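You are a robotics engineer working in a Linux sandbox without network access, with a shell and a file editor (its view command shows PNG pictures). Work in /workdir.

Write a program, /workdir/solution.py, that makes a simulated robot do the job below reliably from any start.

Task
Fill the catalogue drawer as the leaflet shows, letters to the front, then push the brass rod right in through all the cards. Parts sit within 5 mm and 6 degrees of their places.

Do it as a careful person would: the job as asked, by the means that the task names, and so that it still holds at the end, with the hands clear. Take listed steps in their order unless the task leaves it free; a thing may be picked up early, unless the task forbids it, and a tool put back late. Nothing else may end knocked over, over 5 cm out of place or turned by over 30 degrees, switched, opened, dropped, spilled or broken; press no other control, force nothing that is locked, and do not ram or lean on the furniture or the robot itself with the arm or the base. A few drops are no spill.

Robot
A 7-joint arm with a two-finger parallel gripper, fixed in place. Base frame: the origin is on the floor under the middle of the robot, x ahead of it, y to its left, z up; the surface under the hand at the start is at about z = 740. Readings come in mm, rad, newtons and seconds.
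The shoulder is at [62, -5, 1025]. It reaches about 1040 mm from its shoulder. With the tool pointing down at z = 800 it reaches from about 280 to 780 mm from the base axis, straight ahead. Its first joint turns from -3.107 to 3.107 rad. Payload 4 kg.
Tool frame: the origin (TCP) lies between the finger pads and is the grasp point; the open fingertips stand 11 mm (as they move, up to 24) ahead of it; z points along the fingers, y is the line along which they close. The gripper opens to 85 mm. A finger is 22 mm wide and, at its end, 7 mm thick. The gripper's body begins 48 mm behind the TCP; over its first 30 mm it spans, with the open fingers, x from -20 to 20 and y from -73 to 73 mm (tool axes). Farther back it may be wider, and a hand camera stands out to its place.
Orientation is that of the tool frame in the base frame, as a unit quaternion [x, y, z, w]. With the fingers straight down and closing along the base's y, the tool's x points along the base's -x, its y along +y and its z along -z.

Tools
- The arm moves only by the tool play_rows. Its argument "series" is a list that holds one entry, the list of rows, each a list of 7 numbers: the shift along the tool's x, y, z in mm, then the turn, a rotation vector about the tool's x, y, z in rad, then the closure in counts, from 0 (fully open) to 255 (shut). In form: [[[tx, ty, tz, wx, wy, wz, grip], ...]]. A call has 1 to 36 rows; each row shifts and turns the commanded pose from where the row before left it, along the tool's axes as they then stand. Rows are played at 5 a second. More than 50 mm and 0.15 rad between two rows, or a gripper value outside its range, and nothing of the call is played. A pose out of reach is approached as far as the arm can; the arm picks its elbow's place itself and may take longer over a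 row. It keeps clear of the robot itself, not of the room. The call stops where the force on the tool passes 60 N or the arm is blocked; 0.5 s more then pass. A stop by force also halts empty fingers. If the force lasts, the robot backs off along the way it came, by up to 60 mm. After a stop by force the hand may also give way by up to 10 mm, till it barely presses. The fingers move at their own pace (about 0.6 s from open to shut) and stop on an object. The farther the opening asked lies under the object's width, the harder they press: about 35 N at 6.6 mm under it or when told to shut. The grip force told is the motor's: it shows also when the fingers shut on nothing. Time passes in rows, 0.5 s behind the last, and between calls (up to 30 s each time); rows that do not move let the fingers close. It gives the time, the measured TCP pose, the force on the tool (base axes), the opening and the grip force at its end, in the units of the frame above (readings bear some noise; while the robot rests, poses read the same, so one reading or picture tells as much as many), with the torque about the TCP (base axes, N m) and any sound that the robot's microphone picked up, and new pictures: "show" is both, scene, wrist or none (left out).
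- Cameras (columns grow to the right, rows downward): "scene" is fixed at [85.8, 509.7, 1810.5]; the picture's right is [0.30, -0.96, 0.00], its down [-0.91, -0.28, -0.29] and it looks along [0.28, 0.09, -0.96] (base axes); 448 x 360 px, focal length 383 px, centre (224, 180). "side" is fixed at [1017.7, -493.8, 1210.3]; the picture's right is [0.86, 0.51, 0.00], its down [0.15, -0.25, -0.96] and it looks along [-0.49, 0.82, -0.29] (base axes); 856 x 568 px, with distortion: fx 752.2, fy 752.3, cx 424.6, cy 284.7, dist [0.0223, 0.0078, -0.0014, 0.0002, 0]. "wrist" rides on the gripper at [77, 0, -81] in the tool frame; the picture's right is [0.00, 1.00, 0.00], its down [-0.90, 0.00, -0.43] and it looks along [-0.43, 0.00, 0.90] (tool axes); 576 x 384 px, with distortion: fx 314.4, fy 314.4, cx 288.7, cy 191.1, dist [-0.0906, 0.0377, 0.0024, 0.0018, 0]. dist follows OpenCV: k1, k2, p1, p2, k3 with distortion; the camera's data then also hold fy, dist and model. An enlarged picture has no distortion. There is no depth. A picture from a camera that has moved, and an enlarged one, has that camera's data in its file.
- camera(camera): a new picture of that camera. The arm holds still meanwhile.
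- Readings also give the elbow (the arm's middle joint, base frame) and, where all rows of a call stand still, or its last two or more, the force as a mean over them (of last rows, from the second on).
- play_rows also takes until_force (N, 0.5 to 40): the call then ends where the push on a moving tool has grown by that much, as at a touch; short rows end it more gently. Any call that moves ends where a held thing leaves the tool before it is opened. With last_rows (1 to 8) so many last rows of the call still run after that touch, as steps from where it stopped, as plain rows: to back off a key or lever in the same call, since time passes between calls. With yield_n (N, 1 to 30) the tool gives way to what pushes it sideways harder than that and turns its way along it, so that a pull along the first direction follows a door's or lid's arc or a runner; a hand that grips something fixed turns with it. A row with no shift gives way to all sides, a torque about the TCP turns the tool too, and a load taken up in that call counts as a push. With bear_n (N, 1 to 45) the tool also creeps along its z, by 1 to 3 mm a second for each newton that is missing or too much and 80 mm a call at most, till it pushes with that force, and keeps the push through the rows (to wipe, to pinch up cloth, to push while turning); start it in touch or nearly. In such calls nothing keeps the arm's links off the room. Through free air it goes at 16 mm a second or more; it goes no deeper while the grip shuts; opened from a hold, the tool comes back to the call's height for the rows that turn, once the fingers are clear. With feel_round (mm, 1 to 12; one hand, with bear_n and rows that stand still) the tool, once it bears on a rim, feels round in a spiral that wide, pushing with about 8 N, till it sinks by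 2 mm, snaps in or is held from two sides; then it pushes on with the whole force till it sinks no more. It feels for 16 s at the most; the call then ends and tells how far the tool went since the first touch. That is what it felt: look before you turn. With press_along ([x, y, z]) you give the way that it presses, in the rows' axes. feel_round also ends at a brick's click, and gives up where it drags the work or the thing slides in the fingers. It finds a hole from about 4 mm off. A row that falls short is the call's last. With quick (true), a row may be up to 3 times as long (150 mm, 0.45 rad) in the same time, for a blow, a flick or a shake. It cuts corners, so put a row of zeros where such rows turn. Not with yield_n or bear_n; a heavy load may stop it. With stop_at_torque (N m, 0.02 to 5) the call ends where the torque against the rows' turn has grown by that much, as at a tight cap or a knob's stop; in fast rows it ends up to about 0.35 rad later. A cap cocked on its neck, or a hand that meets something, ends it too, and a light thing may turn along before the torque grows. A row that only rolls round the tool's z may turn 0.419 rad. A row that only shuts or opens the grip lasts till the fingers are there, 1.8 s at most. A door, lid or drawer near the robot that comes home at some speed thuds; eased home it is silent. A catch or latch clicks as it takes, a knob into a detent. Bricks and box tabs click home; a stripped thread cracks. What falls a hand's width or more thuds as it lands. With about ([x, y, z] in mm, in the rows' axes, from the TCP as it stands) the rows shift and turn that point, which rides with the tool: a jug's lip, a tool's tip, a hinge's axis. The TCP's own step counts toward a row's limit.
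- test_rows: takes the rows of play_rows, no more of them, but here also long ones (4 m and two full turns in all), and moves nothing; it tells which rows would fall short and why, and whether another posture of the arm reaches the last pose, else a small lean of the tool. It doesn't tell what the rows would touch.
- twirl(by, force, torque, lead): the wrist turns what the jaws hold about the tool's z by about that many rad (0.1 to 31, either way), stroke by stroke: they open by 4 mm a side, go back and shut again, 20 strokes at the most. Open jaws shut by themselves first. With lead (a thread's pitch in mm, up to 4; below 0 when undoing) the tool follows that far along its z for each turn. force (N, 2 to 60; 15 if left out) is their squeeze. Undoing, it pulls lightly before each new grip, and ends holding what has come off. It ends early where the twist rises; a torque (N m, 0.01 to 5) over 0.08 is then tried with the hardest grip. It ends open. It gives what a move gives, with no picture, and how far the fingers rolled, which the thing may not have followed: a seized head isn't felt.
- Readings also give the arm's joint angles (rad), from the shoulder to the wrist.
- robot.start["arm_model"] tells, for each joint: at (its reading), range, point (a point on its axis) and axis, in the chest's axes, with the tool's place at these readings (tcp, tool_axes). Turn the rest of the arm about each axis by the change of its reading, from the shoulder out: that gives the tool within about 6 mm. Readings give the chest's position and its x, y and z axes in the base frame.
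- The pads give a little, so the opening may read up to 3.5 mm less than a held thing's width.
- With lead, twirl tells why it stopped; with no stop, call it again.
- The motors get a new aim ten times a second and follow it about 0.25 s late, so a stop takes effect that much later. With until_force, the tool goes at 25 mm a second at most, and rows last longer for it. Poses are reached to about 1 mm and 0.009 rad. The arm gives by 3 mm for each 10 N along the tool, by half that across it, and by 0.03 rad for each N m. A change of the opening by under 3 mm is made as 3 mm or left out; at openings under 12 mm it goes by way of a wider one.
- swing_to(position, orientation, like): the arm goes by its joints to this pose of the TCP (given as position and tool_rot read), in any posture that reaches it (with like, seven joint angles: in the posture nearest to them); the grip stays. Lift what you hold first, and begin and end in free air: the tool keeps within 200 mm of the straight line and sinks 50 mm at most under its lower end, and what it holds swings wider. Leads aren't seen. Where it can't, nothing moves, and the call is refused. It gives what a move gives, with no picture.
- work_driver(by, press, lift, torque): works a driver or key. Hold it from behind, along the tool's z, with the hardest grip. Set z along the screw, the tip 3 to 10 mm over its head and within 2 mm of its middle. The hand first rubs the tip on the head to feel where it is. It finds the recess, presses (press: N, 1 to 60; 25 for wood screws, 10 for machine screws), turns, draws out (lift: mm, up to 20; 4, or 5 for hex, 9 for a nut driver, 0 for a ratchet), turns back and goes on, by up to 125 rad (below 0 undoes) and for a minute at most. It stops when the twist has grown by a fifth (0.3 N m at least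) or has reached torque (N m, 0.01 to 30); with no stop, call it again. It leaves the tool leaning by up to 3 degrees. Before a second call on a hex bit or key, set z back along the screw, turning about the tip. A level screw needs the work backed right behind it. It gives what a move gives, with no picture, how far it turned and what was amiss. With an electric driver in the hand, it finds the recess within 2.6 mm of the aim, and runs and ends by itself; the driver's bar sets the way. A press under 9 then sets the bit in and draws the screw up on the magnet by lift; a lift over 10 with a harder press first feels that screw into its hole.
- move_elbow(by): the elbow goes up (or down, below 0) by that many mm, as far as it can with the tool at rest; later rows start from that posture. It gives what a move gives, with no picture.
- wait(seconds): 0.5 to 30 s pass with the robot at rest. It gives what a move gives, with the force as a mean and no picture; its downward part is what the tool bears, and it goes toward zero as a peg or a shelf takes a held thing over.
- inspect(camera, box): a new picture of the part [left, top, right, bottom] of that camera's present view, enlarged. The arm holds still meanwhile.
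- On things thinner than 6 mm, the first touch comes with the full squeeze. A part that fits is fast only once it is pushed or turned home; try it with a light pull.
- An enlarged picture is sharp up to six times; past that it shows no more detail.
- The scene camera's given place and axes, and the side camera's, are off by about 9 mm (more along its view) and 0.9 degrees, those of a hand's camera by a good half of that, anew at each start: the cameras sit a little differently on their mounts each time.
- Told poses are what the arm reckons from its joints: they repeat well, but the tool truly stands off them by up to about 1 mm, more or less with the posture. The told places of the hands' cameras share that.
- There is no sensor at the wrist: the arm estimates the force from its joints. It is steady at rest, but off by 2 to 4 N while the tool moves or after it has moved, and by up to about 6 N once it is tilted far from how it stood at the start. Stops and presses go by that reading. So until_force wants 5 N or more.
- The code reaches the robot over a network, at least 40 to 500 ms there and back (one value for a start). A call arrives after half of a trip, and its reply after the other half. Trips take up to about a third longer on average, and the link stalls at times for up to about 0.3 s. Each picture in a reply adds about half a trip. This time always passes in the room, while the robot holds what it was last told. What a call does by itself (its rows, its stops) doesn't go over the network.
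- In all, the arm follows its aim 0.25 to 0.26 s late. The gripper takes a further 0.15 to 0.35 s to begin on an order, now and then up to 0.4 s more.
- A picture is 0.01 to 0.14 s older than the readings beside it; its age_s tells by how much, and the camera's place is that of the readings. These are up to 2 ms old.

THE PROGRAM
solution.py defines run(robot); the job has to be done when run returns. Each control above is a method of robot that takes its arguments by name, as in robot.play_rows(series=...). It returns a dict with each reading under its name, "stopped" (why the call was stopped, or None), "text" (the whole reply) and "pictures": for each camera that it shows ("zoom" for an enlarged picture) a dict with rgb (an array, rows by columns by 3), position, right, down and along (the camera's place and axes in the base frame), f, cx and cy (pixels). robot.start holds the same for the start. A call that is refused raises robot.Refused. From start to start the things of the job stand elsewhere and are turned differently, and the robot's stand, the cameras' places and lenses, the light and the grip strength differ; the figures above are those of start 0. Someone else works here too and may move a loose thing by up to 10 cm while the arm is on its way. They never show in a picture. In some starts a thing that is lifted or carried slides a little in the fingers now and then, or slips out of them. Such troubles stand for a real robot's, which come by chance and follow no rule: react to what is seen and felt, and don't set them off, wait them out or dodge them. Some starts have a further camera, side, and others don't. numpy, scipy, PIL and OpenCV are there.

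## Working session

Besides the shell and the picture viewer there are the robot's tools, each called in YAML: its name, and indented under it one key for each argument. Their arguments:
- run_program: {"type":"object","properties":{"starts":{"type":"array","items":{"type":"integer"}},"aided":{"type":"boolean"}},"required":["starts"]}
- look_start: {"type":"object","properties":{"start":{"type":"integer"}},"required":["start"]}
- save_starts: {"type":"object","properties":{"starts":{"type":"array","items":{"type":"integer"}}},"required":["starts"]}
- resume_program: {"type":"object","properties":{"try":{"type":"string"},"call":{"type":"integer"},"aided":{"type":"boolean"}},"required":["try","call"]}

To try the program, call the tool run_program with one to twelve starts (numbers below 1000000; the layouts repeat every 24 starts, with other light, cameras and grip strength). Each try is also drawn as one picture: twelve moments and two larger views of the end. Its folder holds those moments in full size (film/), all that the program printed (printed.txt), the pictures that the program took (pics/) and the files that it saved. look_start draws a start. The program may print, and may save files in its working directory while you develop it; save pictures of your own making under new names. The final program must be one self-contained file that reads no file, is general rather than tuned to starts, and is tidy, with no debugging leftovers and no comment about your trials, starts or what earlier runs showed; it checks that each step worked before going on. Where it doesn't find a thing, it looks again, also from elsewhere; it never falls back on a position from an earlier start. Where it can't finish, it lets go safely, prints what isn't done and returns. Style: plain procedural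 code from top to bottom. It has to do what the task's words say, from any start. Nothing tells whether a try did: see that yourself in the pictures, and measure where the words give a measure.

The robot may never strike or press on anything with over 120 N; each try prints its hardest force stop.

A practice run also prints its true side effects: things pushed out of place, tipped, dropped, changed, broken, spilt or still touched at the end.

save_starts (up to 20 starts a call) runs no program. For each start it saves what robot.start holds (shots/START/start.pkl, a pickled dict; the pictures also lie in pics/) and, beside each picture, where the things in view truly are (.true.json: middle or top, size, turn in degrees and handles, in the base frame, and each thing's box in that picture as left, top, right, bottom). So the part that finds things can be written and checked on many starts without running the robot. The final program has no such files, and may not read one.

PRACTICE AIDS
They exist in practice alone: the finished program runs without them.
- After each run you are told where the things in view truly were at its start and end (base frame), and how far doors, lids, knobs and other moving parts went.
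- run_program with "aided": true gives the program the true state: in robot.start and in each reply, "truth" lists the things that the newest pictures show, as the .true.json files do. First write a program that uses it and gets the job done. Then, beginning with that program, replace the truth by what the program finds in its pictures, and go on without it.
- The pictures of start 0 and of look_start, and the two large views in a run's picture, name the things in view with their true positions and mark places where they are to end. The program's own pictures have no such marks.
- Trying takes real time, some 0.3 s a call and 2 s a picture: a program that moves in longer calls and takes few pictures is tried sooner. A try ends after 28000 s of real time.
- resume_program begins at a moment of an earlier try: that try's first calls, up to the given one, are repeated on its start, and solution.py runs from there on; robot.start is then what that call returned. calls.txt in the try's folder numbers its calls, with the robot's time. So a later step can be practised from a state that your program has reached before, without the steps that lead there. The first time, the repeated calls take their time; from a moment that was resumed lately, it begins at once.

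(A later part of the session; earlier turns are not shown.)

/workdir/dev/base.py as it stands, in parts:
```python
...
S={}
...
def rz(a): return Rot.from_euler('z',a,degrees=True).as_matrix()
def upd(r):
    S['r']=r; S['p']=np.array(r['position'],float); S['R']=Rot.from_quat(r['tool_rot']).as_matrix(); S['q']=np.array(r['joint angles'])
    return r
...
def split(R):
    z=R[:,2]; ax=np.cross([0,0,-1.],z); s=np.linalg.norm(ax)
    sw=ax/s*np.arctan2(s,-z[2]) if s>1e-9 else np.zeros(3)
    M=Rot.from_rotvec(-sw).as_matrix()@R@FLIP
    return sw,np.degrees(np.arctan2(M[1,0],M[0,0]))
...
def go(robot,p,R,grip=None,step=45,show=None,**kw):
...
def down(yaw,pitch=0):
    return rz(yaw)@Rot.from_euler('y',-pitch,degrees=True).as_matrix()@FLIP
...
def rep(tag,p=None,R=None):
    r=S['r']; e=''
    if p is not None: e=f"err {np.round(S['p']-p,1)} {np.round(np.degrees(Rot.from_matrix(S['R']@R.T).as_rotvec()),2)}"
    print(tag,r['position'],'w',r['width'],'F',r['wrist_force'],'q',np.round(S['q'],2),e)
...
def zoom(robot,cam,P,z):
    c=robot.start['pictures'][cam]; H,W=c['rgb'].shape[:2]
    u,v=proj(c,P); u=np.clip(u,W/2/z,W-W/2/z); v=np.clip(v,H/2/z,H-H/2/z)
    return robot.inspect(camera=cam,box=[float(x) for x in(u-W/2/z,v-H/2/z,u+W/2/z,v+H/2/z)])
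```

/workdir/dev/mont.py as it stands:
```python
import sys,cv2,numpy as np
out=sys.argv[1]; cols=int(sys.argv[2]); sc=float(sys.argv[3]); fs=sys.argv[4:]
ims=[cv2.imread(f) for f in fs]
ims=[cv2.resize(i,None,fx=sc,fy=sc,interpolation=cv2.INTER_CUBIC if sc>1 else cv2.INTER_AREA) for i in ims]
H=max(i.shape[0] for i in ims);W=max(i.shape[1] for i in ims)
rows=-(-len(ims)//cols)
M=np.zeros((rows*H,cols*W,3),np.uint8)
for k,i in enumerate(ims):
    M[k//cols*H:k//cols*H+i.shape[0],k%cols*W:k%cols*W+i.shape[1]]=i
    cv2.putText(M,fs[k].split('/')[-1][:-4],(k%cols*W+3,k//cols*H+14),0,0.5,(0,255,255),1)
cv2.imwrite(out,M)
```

run_program:
  starts: [7]
  aided: true

```text
start 7: the program ran to its end; ended at 49 s after 40 calls; force stops 0; side effects: none; picture: runs/006_start7/film.png
truly, at the start (base frame, mm): catalogue drawer middle [537.0, 457.0, 789.0], turned -61.0 degrees; red card pack middle [575.0, 212.0, 797.0], turned -44.0 degrees; yellow card pack middle [207.0, 462.0, 797.0], turned -44.0 degrees; green card pack middle [627.0, 266.0, 797.0], turned -44.0 degrees; blue card pack middle [311.0, 570.0, 797.0], turned -44.0 degrees; pink card pack middle [522.0, 158.0, 797.0], turned -44.0 degrees; grey card pack middle [259.0, 516.0, 797.0], turned -44.0 degrees; follower block middle [128.0, 597.0, 802.0], turned -146.0 degrees; brass rod middle [693.0, 153.0, 768.0], turned -44.0 degrees; card board middle [230.0, 543.0, 755.0], turned -44.0 degrees
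truly, at the end (base frame, mm): catalogue drawer middle [537.0, 457.0, 789.0], turned -61.0 degrees; red card pack middle [575.0, 212.0, 797.0], turned -44.0 degrees; yellow card pack middle [207.0, 462.0, 797.0], turned -44.0 degrees; green card pack middle [627.0, 266.0, 797.0], turned -44.0 degrees; blue card pack middle [311.0, 570.0, 797.0], turned -44.0 degrees; pink card pack middle [522.0, 158.0, 797.0], turned -44.0 degrees; grey card pack middle [259.0, 516.0, 797.0], turned -44.0 degrees; follower block middle [128.0, 597.0, 802.0], turned -146.0 degrees; brass rod middle [693.0, 153.0, 768.0], turned -44.0 degrees; card and rod board middle [603.0, 184.0, 756.0], turned -44.0 degrees
 F [-0.4, -0.5, 1.2] q [ 0.88  1.15  0.32  0.04 -0.27  1.96  1.26] err [-58.2   1.4  -4.9] [-3.56 -0.99 51.41]
out of reach, approached as far as the arm can: row 3 (row 3: joint 4 at its end (1 is at the shoulder); short by 9.0 mm and 0.14 rad)
view [512.9, 508.1, 1002.1] w 85.3 F [-0.7, 0.8, -0.2] q [ 0.86  1.15  0.46  0.02 -0.42  1.96  1.01] err [-76.   22.3  -5.4] [-3.41 -0.39 76.9 ]
out of reach, approached as far as the arm can: row 10 (row 10: joint 4 at its end (1 is at the shoulder); short by 7.0 mm and 0.14 rad)
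view [556.3, 469.0, 1003.9] w 85.3 F [-1.0, 1.3, 1.2] q [ 0.78  1.15  0.84  0.02 -0.8   1.96 -0.09] err [-38.   27.4  -3.6] [-1.6  -0.1  53.04]
view [574.1, 392.0, 1003.6] w 85.3 F [-0.3, 0.7, -0.5] q [ 0.86  0.98  0.98  0.6  -0.83  1.78 -1.44] err [1.  0.1 0.8] [0.12 0.22 0.02]
view [509.0, 361.0, 990.7] w 85.3 F [0.1, -0.5, 0.3] q [ 1.18  0.78  1.18  1.28 -0.87  1.45 -1.93] err [-0.4  0.1 -1.4] [ 0.31 -0.18 -0.08]
view [434.5, 370.1, 972.0] w 85.3 F [1.8, 0.7, 0.2] q [ 1.65  0.74  1.47  1.75 -0.99  1.12 -2.4 ] err [-0.1 -1.   0.3] [-0.08  0.25 -0.03]
grip [600.4, 151.0, 1040.9] w 85.3 F [1.1, 0.1, 0.7] q [ 0.72  0.76  1.07  1.02 -0.65  1.66 -1.27] err [0.4 1.  0.9] [-0.22 -0.26  0.09]
grip [599.8, 149.6, 1039.7] w 21.6 F [0.4, -0.6, 0.4] q [ 0.71  0.76  1.06  1.03 -0.65  1.66 -1.27] err [-0.2 -0.4 -0.3] [0.16 0.01 0.09]
grip [599.8, 149.6, 1039.7] w 0.0 F [0.4, -0.6, 0.4] q [ 0.71  0.76  1.06  1.03 -0.65  1.66 -1.27] err [-0.2 -0.4 -0.3] [0.16 0.01 0.09]
grip [599.7, 149.8, 1040.3] w 0.0 F [0.0, -0.1, 0.9] q [ 0.61  0.68  0.74  1.02 -0.44  1.58  0.16] err [-0.3 -0.2  0.3] [-0.34 -0.03 -0.46]
time: 37.3
position: [599.7, 149.8, 1040.3]
tool_rot: [0.997, 0.078, 0.0, 0.003]
wrist_force: [0.0, -0.1, 0.9]
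mean force: [0.07, -0.05, 0.83]
torque: [-0.04, -0.08, 0.11]
width: 0.0
grip_force: 35.9
joint angles: [0.606, 0.682, 0.742, 1.016, -0.435, 1.583, 0.162]
elbow: [285.0, 147.0, 1347.8]
joints allow a turn about the tool's z of: [3.491, -3.142]
chest position: [-0.0, -0.1, 1024.9]
chest axes: [[1.0, 0.0, 0.0], [0.0, 1.0, 0.0], [0.0, 0.0, 1.0]]
240 6.1 0.0 [599.7, 149.8, 1040.3] 38.7
220 11.9 0.0 [599.7, 149.8, 1040.3] 39.9
200 18.0 0.1 [599.7, 149.8, 1040.3] 41.1
180 24.8 0.0 [599.7, 149.8, 1040.3] 42.1
150 34.9 0.1 [599.7, 149.8, 1040.3] 43.1
120 44.6 0.1 [599.7, 149.8, 1040.3] 44.3
100 51.8 0.2 [599.7, 149.8, 1040.3] 45.3
80 58.7 0.0 [599.7, 149.8, 1040.3] 46.5
50 68.8 0.2 [599.7, 149.8, 1040.3] 47.8
20 78.8 0.0 [599.7, 149.8, 1040.3] 49.0
```

```bash
cd /workdir; cat runs/006_start7/printed.txt | head -20; ls runs/006_start7/pics/*zoom.png | wc -l; python dev/mont.py pics/a.png 2 0.9 $(ls runs/006_start7/pics/*zoom.png | tail -4);  python dev/mont.py pics/b.png 3 0.8 $(ls runs/006_start7/pics/*zoom.png | head -9)
```

```text
view [472.3, 420.7, 1003.2] w 85.3 F [-1.5, -0.4, 1.6] q [ 0.82  0.68  0.03  1.01 -0.    1.41  2.86] err [ 0.4 -0.2  0.4] [-0.28 -0.06 -0.04]
view [464.9, 477.6, 1002.5] w 85.3 F [0.3, -2.2, 2.0] q [ 0.96  0.82  0.21  0.77 -0.12  1.55  2.05] err [-0.5  0.1 -0.3] [0.14 0.17 0.13]
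out of reach, approached as far as the arm can: row 6 (row 6: joint 4 at its end (1 is at the shoulder); short by 9.0 mm and 0.105 rad)
view [495.7, 514.7, 1001.9] w 85.3 F [0.0, -0.7, 0.2] q [ 0.89  1.15  0.3   0.04 -0.25  1.96  1.32] err [-5.2 -7.4 -0.9] [ 0.17 -0.19  5.93]
out of reach, approached as far as the arm can: row 1 (row 1: joint 4 at its end (1 is at the shoulder); short by 4.0 mm and 0.052 rad)
view [499.1, 514.2, 1002.6] w 85.3 F [-0.4, -0.5, 1.2] q [ 0.88  1.15  0.32  0.04 -0.27  1.96  1.26] err [-58.2   1.4  -4.9] [-3.56 -0.99 51.41]
out of reach, approached as far as the arm can: row 3 (row 3: joint 4 at its end (1 is at the shoulder); short by 9.0 mm and 0.14 rad)
view [512.9, 508.1, 1002.1] w 85.3 F [-0.7, 0.8, -0.2] q [ 0.86  1.15  0.46  0.02 -0.42  1.96  1.01] err [-76.   22.3  -5.4] [-3.41 -0.39 76.9 ]
out of reach, approached as far as the arm can: row 10 (row 10: joint 4 at its end (1 is at the shoulder); short by 7.0 mm and 0.14 rad)
view [556.3, 469.0, 1003.9] w 85.3 F [-1.0, 1.3, 1.2] q [ 0.78  1.15  0.84  0.02 -0.8   1.96 -0.09] err [-38.   27.4  -3.6] [-1.6  -0.1  53.04]
view [574.1, 392.0, 1003.6] w 85.3 F [-0.3, 0.7, -0.5] q [ 0.86  0.98  0.98  0.6  -0.83  1.78 -1.44] err [1.  0.1 0.8] [0.12 0.22 0.02]
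view [509.0, 361.0, 990.7] w 85.3 F [0.1, -0.5, 0.3] q [ 1.18  0.78  1.18  1.28 -0.87  1.45 -1.93] err [-0.4  0.1 -1.4] [ 0.31 -0.18 -0.08]
view [434.5, 370.1, 972.0] w 85.3 F [1.8, 0.7, 0.2] q [ 1.65  0.74  1.47  1.75 -0.99  1.12 -2.4 ] err [-0.1 -1.   0.3] [-0.08  0.25 -0.03]
grip [600.4, 151.0, 1040.9] w 85.3 F [1.1, 0.1, 0.7] q [ 0.72  0.76  1.07  1.02 -0.65  1.66 -1.27] err [0.4 1.  0.9] [-0.22 -0.26  0.09]
grip [599.8, 149.6, 1039.7] w 21.6 F [0.4, -0.6, 0.4] q [ 0.71  0.76  1.06  1.03 -0.65  1.66 -1.27] err [-0.2 -0.4 -0.3] [0.16 0.01 0.09]
grip [599.8, 149.6, 1039.7] w 0.0 F [0.4, -0.6, 0.4] q [ 0.71  0.76  1.06  1.03 -0.65  1.66 -1.27] err [-0.2 -0.4 -0.3] [0.16 0.01 0.09]
grip [599.7, 149.8, 1040.3] w 0.0 F [0.0, -0.1, 0.9] q [ 0.61  0.68  0.74  1.02 -0.44  1.58  0.16] err [-0.3 -0.2  0.3] [-0.34 -0.03 -0.46]
time: 37.3
position: [599.7, 149.8, 1040.3]
tool_rot: [0.997, 0.078, 0.0, 0.003]
13
```

View /workdir/pics/a.png

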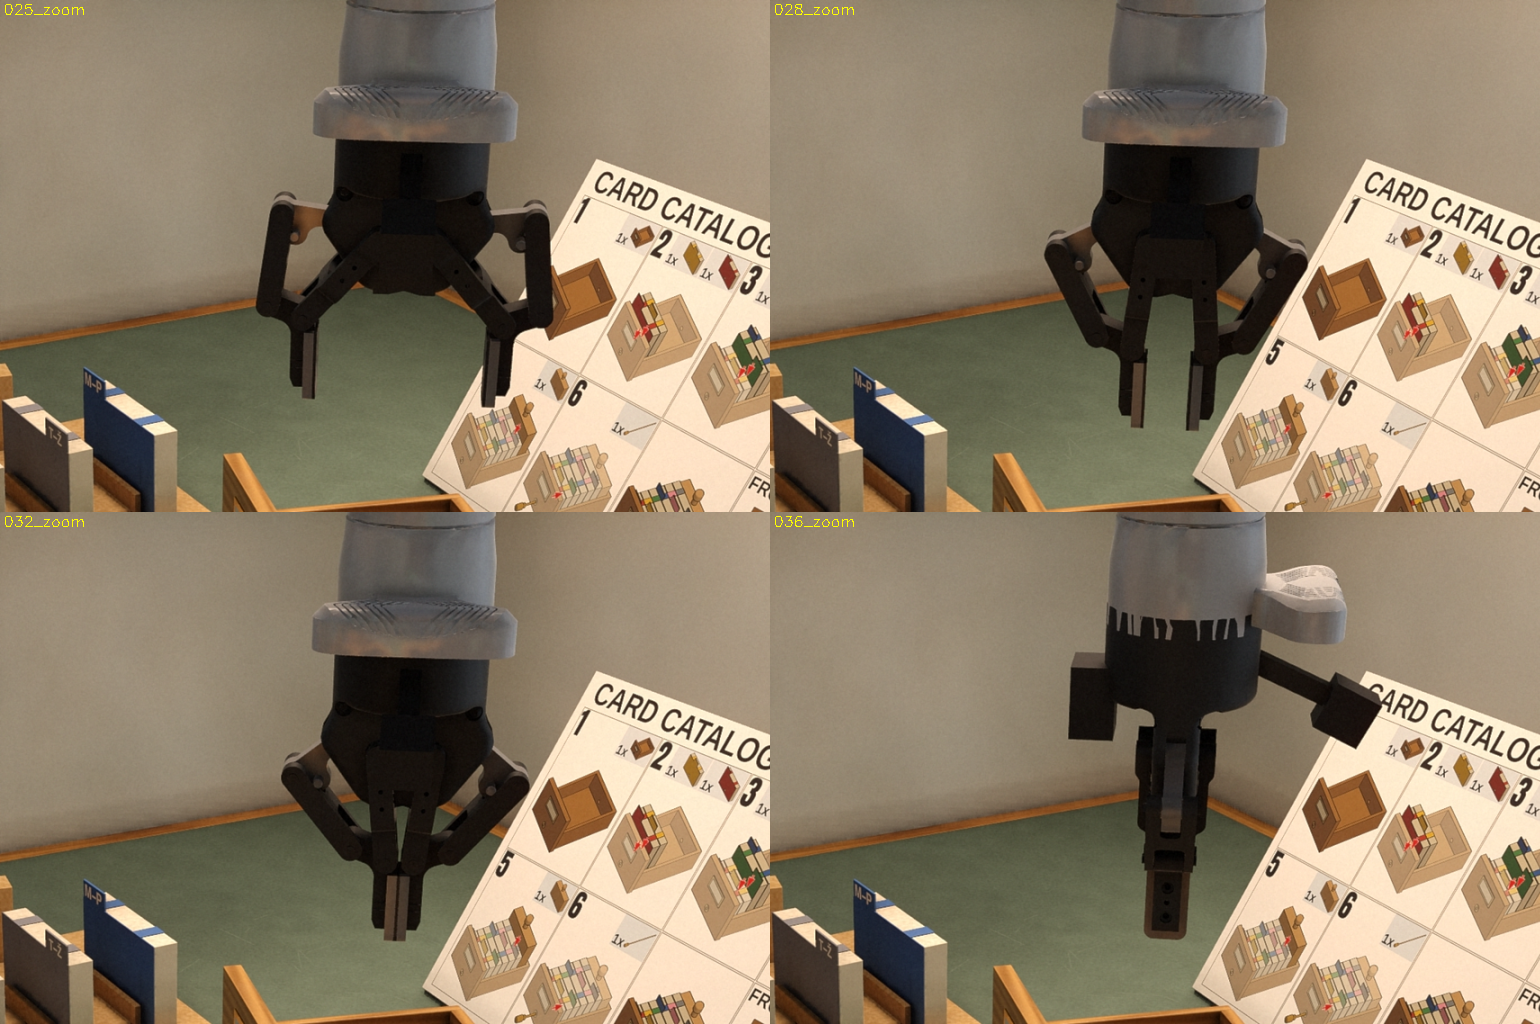

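View /workdir/pics/b.png

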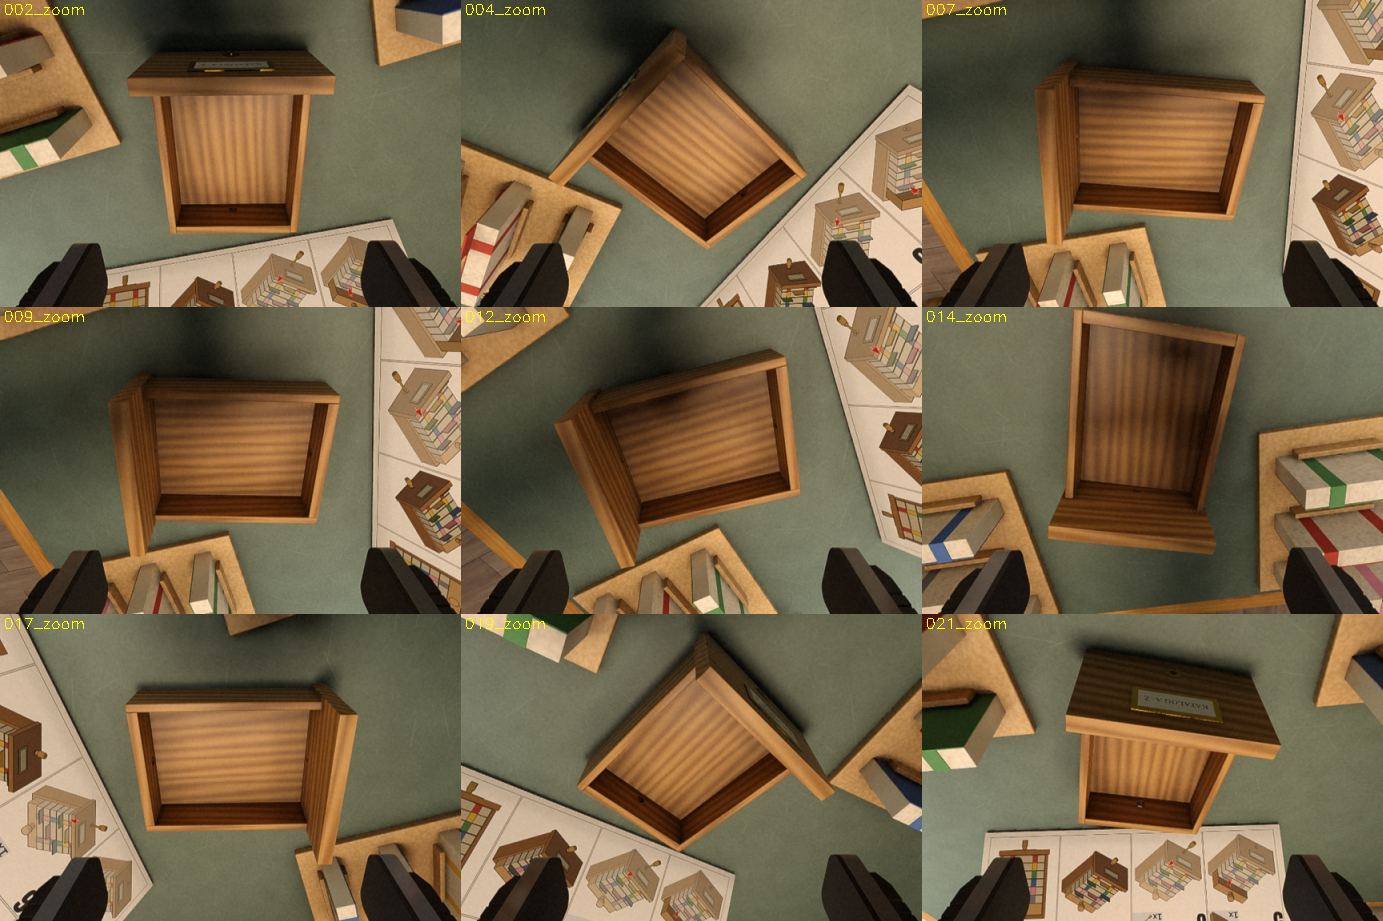

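```bash
cd /workdir; cat > dev/meas.py <<'E'
import numpy as np, cv2, json, glob
from scipy.spatial.transform import Rotation as Rot
from scipy.optimize import least_squares
from scipy.ndimage import map_coordinates
def load(f):
    c=json.load(open(f[:-4]+'.json')); c={k:(np.array(v,float) if isinstance(v,list) else v) for k,v in c.items()}
    c['rgb']=cv2.imread(f)[:,:,::-1].copy()
    if 'dist' in c:
        K=np.array([[c['f'],0,c['cx']],[0,c['fy'],c['cy']],[0,0,1]]); K2=K.copy();K2[1,1]=c['f']
        c['rgb']=cv2.undistort(c['rgb'],K,c['dist'],None,K2)
    u,_,v=np.linalg.svd(np.c_[c['right'],c['down'],c['along']]); c['R']=u@v
    c['L']=cv2.GaussianBlur(np.log(c['rgb'].astype(np.float32)+12),(0,0),0.7)
    return c
def cam(c,d): return c['position']+c['R']@d[:3], c['R']@Rot.from_rotvec(d[3:]*1e-3).as_matrix()
def proj(c,d,P):
    p,R=cam(c,d); q=(P-p)@R
    return np.c_[c['cx']+c['f']*q[:,0]/q[:,2],c['cy']+c['f']*q[:,1]/q[:,2]]
def bedges(b):
    lo,hi=np.array(b[0::2],float),np.array(b[1::2],float); E=[]
    for a in range(3):
        for i in (0,1):
            for j in (0,1):
                p=lo.copy(); p[(a+1)%3]=(lo,hi)[i][(a+1)%3]; p[(a+2)%3]=(lo,hi)[j][(a+2)%3]; q=p.copy(); q[a]=hi[a]; E.append((p,q))
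    return E
def hidden(o,P,boxes):
    h=np.zeros(len(P),bool); d=P-o; d[np.abs(d)<1e-9]=1e-9
    for b in boxes:
        t0=(np.array(b[0::2])+.2-o)/d; t1=(np.array(b[1::2])-.2-o)/d
        a=np.minimum(t0,t1).max(1); e=np.maximum(t0,t1).min(1)
        h|=(a<e)&(a<1)
    return h
def search(c,uv,t,r):
    n=np.c_[-t[:,1],t[:,0]]; s=np.arange(-r-1,r+1.01,.5)
    pr=0
    for k in(-3,0,3):
        X=uv[:,None]+s[None,:,None]*n[:,None]+k*t[:,None]
        pr=pr+cv2.remap(c['L'],X[...,0].astype(np.float32),X[...,1].astype(np.float32),cv2.INTER_LINEAR)/3
    g=np.linalg.norm(pr[:,2:]-pr[:,:-2],axis=2); s=s[1:-1]
    i=(g*np.exp(-.5*(s/(r*.8))**2))[:,1:-1].argmax(1)+1; k=np.arange(len(i))
    a,b,cc=g[k,i-1],g[k,i],g[k,i+1]
    ok=(b>=a)&(b>=cc)
    off=s[i]+.5*np.clip(.5*(a-cc)/np.minimum(a-2*b+cc,-1e-6),-1,1)
    return n,off,np.where(ok,np.clip(b/.15,0,1),0)
def fit(C,model,par,free,pose,d,radii,fitd=True,freepose=(0,1,3),out=None,ns=14):
    names=list(free); T=(np.arange(ns)+1.5)/(ns+2)
    def un(x):
        q=dict(par); q.update(zip(names,x[10:])); return x[:4],x[4:10],q
    def pts(x):
        ps,dd,q=un(x); boxes,E=model(q); E=np.array(E,float)
        P=(E[:,0,None]+(E[:,1]-E[:,0])[:,None]*T[None,:,None]).reshape(-1,3); D=np.repeat(E[:,1]-E[:,0],ns,0)
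        R=Rot.from_euler('z',ps[3],degrees=True).as_matrix()
        return P,D,R,ps[:3],boxes
    x=np.r_[pose,d,[par[n] for n in names]].astype(float); x0=x.copy()
    sig=np.r_[[30 if i in freepose else .01 for i in range(4)],([5]*3+[9]*3) if fitd else [.001]*6,[10]*len(names)]
    for r in radii:
        P,D,R,o,boxes=pts(x); obs=[]
        for c in C:
            p,_=cam(c,x[4:10]); W=P@R.T+o; uv=proj(c,x[4:10],W); t=proj(c,x[4:10],W+D@R.T*.01)-uv; t/=np.linalg.norm(t,axis=1)[:,None]
            H,Wd=c['rgb'].shape[:2]
            m=np.where(~hidden((p-o)@R,P,boxes)&(uv[:,0]>8)&(uv[:,0]<Wd-8)&(uv[:,1]>8)&(uv[:,1]<H-8))[0]
            n,off,w=search(c,uv[m],t[m],r); obs.append((m,n,uv[m]+n*off[:,None],w))
        def res(x):
            P,D,R,o,_=pts(x); W=P@R.T+o
            return np.concatenate([w*((proj(c,x[4:10],W[m])-q)*n).sum(1) for c,(m,n,q,w) in zip(C,obs)]+[(x-x0)/sig])
        sol=least_squares(res,x,loss='cauchy',f_scale=max(.4,r/5),x_scale=np.minimum(sig,1),max_nfev=8); x=sol.x
    ps,dd,q=un(x); print('pose',ps.round(2),'d',dd.round(2),{n:round(float(q[n]),2) for n in names},'med',np.median(abs(sol.fun[sol.fun!=0])).round(3))
    if out:
        ims=[]; P,D,R,o,_=pts(x)
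        for c,(m,n,qq,w) in zip(C,obs):
            im=cv2.resize(c['rgb'],None,fx=1.5,fy=1.5)
            for u in proj(c,dd,P[m]@R.T+o): cv2.circle(im,tuple(((u+.5)*1.5).astype(int)),1,(0,255,255),-1)
            ims.append(im)
        for k,im in enumerate(ims): cv2.imwrite(f'{out}{k}.png',im[:,:,::-1])
    return ps,dd,q
def drawer(q):
    F,f,B,b,W,w,V,H,h,z=[q[k] for k in 'F f B b W w V H h z'.split()]
    boxes=[(-V,V,F,f,0,H),(-W,-w,f,B,0,h),(w,W,f,B,0,h),(-W,W,b,B,0,h),(-W,W,f,B,0,z)]
    E=[e for e in bedges(boxes[0]) if max(e[0][2],e[1][2])>0]
    for s in(-1,1): E+=[((s*W,f,h),(s*W,B,h)),((s*w,f,h),(s*w,b,h)),((s*w,f,z),(s*w,b,z)),((s*W,B,0),(s*W,B,h)),((s*W,f,0),(s*W,B,0))]
    E+=[((-W,B,h),(W,B,h)),((-w,b,h),(w,b,h)),((-w,b,z),(w,b,z)),((-w,f,z),(w,f,z))]
    return boxes,E
if __name__=='__main__':
    C=[load(f) for f in sorted(glob.glob('runs/006_start7/pics/*zoom.png'))[:9]]
    par=dict(F=-94,f=-80,B=95,b=87,W=72,w=64,V=75.5,H=98,h=52,z=6)
    ps,d,q=fit(C,drawer,par,[],[537,457,740,-61],np.zeros(6),[12,10,8,6,4])
    ps,d,q=fit(C,drawer,par,[k for k in par if k!='B'],ps,d,[6,5,4,3,3,2,2,2],out='pics/fit')
E
python dev/meas.py; python dev/mont.py pics/a.png 2 1 pics/fit[0168].png
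```

```text
pose [535.42 456.06 740.   -60.94] d [ 0.49 -4.87  9.4   1.26  1.1  11.26] {} med 0.452
pose [535.63 456.11 740.   -60.92] d [ 0.08 -4.8  11.67  0.8   2.19 10.44] {'F': -93.24, 'f': -79.52, 'b': 85.38, 'W': 71.0, 'w': 63.42, 'V': 75.12, 'H': 98.33, 'h': 49.68, 'z': 8.48} med 0.17
```

View /workdir/pics/a.png

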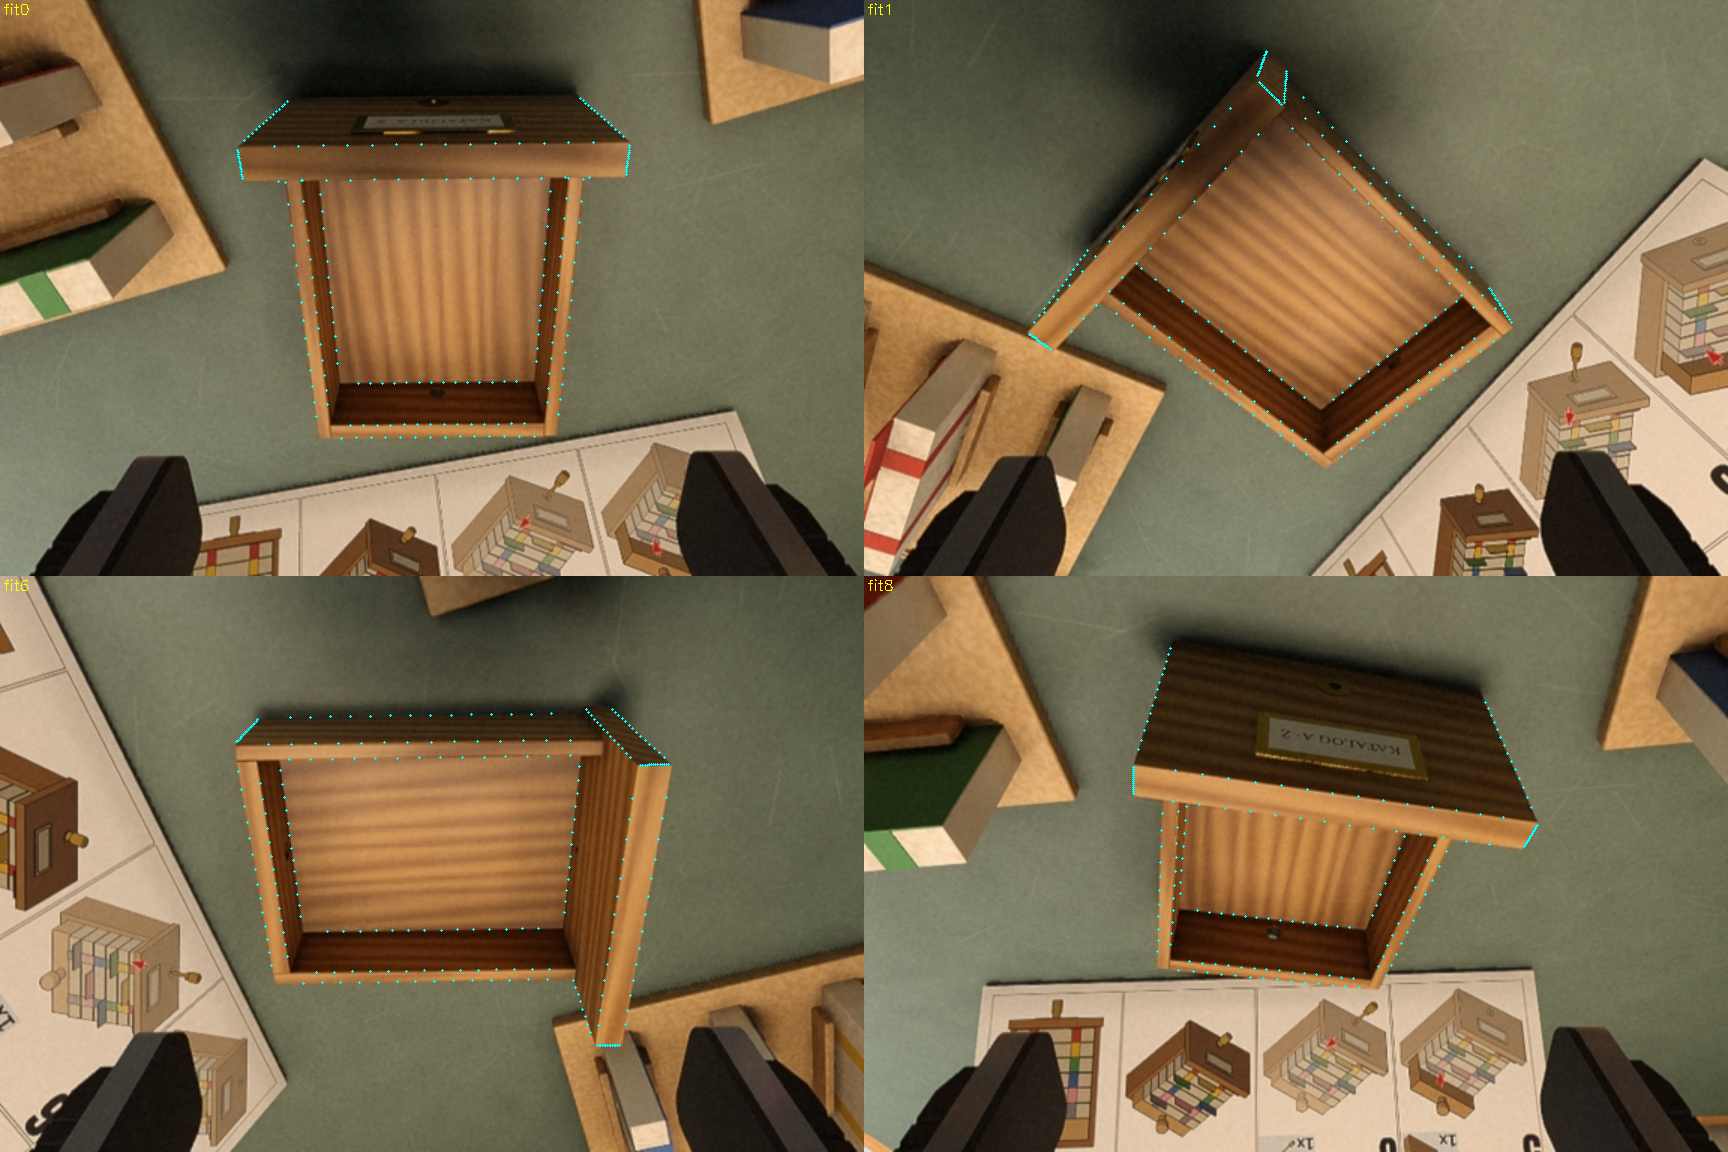

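```bash
cd /workdir
cat dev/base.py > solution.py; cat >> solution.py <<'E'
def run(robot):
    upd(robot.start)
    T={t['name']:t for t in robot.start['truth']}
    D=np.array(T['catalogue drawer']['centre']); D[2]=740; a=T['catalogue drawer']['yaw']
    g=D+rz(a)@[67.5,-20,44]
    R=down(a+90)
    go(robot,g+[0,0,120],R,150); go(robot,g,R,step=15); rep('at',g,R)
    for d in ([0,0,0],[0,0,0],[0.5,0,0],[.5,0,0],[.5,0,0],[-.5,0,0],[-.5,0,0],[-.5,0,0],[0,0,.5],[0,0,.5],[0,0,-.5],[0,0,-.5]):
        p0=S['p']; upd(robot.play_rows(series=[[[*d,0,0,0,150]]])); print(d,np.round((S['p']-p0)@R,1),S['r']['tool_rot'])
    for i in range(3):
        go(robot,g,R); rep('again',g,R)
    upd(robot.play_rows(series=[[[0,0,0,0,0,0,255]]])); S['g']=255; rep('shut')
    go(robot,g+[0,0,20],R,step=8); r=upd(robot.wait(seconds=1)); rep('lifted'); print(r['text'])
    zoom(robot,'side',D+[0,0,60],4)
    D1=(np.array(T['red card pack']['centre'])+T['grey card pack']['centre'])/2; D1[2]=740; a1=-44
    go(robot,g+[0,0,20]+D1-D,R,step=15)
    for b in np.linspace(a,a1+360 if False else a1,12)[1:]:
        go(robot,D1+rz(b)@[67.5,-20,64],down(b+90))
    rep('turned')
    go(robot,D1+rz(a1)@[67.5,-20,44],down(a1+90),step=6); rep('down')
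    upd(robot.play_rows(series=[[[0,0,0,0,0,0,150]]])); S['g']=150
    r=go(robot,S['p']+[0,0,150],S['R'],show='both')
    print(D1,[t for t in r['truth'] if 'drawer' in t['name']])
E
```

```text
(no output)
```

run_program:
  starts: [0]
  aided: true

```text
start 0: the program ran to its end; ended at 42 s after 36 calls; force stops 0; side effects: none; picture: runs/007_start0/film.png
truly, at the start (base frame, mm): catalogue drawer middle [442.0, 554.0, 789.0], turned 154.0 degrees; red card pack middle [589.0, 354.0, 797.0], turned -41.0 degrees; yellow card pack middle [204.0, 614.0, 797.0], turned -47.0 degrees; green card pack middle [638.0, 411.0, 797.0], turned -41.0 degrees; blue card pack middle [314.0, 717.0, 797.0], turned -47.0 degrees; pink card pack middle [540.0, 298.0, 797.0], turned -41.0 degrees; grey card pack middle [259.0, 666.0, 797.0], turned -47.0 degrees; follower block middle [91.0, 819.0, 755.0], turned 30.0 degrees; brass rod middle [710.0, 303.0, 768.0], turned -41.0 degrees; card and rod board middle [619.0, 328.0, 756.0], turned -41.0 degrees
truly, at the end (base frame, mm): catalogue drawer middle [423.0, 509.0, 789.0], turned -44.0 degrees; red card pack middle [589.0, 354.0, 797.0], turned -41.0 degrees; yellow card pack middle [204.0, 614.0, 797.0], turned -47.0 degrees; green card pack middle [638.0, 411.0, 797.0], turned -41.0 degrees; blue card pack middle [314.0, 717.0, 797.0], turned -47.0 degrees; pink card pack middle [540.0, 298.0, 797.0], turned -41.0 degrees; grey card pack middle [259.0, 666.0, 797.0], turned -47.0 degrees; follower block middle [91.0, 819.0, 755.0], turned 30.0 degrees; brass rod middle [710.0, 303.0, 768.0], turned -41.0 degrees; card and rod board middle [619.0, 328.0, 756.0], turned -41.0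 degrees; card board middle [232.0, 695.0, 755.0], turned -47.0 degrees; catalogue leaflet middle [675.0, 784.0, 873.0], turned -36.0 degrees
at [390.4, 601.1, 783.7] w 34.8 F [-0.7, -0.1, -1.3] q [ 1.12  1.16  0.16  0.74 -0.15  1.25  0.11] err [ 0.3 -0.5 -0.3] [ 0.38 -0.17  0.01]
[0, 0, 0] [ 0.3 -0.5 -0.3] [0.848, 0.531, 0.003, -0.002]
[0, 0, 0] [0. 0. 0.] [0.848, 0.531, 0.003, -0.002]
[0.5, 0, 0] [ 0.5 -0.1 -0.2] [0.848, 0.531, 0.003, -0.002]
[0.5, 0, 0] [ 0.1  0.2 -0.4] [0.848, 0.531, 0.003, -0.002]
[0.5, 0, 0] [ 1.2 -0.1  0.3] [0.848, 0.531, 0.003, -0.002]
[-0.5, 0, 0] [-0.  -0.1  0. ] [0.848, 0.531, 0.003, -0.002]
[-0.5, 0, 0] [-1.3  0.2 -0.5] [0.848, 0.531, 0.003, -0.002]
[-0.5, 0, 0] [0.1 0.  0.1] [0.848, 0.531, 0.003, -0.002]
[0, 0, 0.5] [-0.1  0.   0.1] [0.848, 0.531, 0.003, -0.002]
[0, 0, 0.5] [ 0.1 -0.4  1.2] [0.848, 0.531, 0.003, -0.002]
[0, 0, -0.5] [ 0.   0.  -0.2] [0.848, 0.531, 0.003, -0.002]
[0, 0, -0.5] [ 0.   0.3 -1. ] [0.848, 0.531, 0.003, -0.002]
again [389.7, 600.7, 783.5] w 34.8 F [-0.5, 1.6, -2.6] q [ 1.11  1.17  0.16  0.71 -0.15  1.27  0.11] err [-0.4 -0.9 -0.5] [-0.22  0.13  0.11]
again [390.6, 602.5, 784.8] w 34.8 F [0.9, 1.0, -1.3] q [ 1.11  1.17  0.16  0.7  -0.15  1.28  0.11] err [0.5 0.9 0.8] [-0.22  0.13  0.11]
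again [389.5, 601.3, 783.7] w 34.8 F [-1.3, -0.8, -0.8] q [ 1.12  1.16  0.16  0.74 -0.15  1.24  0.11] err [-0.6 -0.3 -0.3] [ 0.38 -0.17  0.11]
shut [389.6, 601.2, 783.5] w 8.1 F [-1.5, 0.3, -1.2] q [ 1.12  1.16  0.16  0.74 -0.15  1.24  0.11] 
lifted [390.0, 601.6, 803.5] w 8.1 F [1.6, 0.5, -4.8] q [ 1.11  1.15  0.15  0.7  -0.15  1.3   0.11] 
time: 21.7
position: [390.0, 601.6, 803.5]
tool_rot: [0.847, 0.531, 0.0, -0.001]
wrist_force: [1.6, 0.5, -4.8]
mean force: [1.75, 0.73, -4.41]
torque: [0.14, 0.41, -0.08]
width: 8.1
grip_force: 34.9
joint angles: [1.112, 1.147, 0.154, 0.7, -0.147, 1.302, 0.11]
elbow: [234.9, 342.2, 1196.9]
chest position: [0.0, 0.2, 1024.6]
chest axes: [[1.0, 0.0, -0.0001], [0.0, 1.0, -0.0001], [0.0001, 0.0001, 1.0]]
turned [458.4, 449.1, 803.9] w 8.1 F [-1.0, 0.9, -4.1] q [ 1.2   1.02  0.77  1.23 -0.7   1.16 -2.74] 
down [459.6, 448.7, 784.3] w 8.1 F [1.6, 0.1, -3.3] q [ 1.19  1.04  0.75  1.25 -0.72  1.12 -2.72] 
[424. 510. 740.] [{'name': 'catalogue drawer', 'centre': [423.0, 509.0, 789.0], 'size': [151.0, 190.0, 98.0], 'yaw': -44.0, 'tilt': 0, 'foot_top_z': [740.0, 838.0]}]
```

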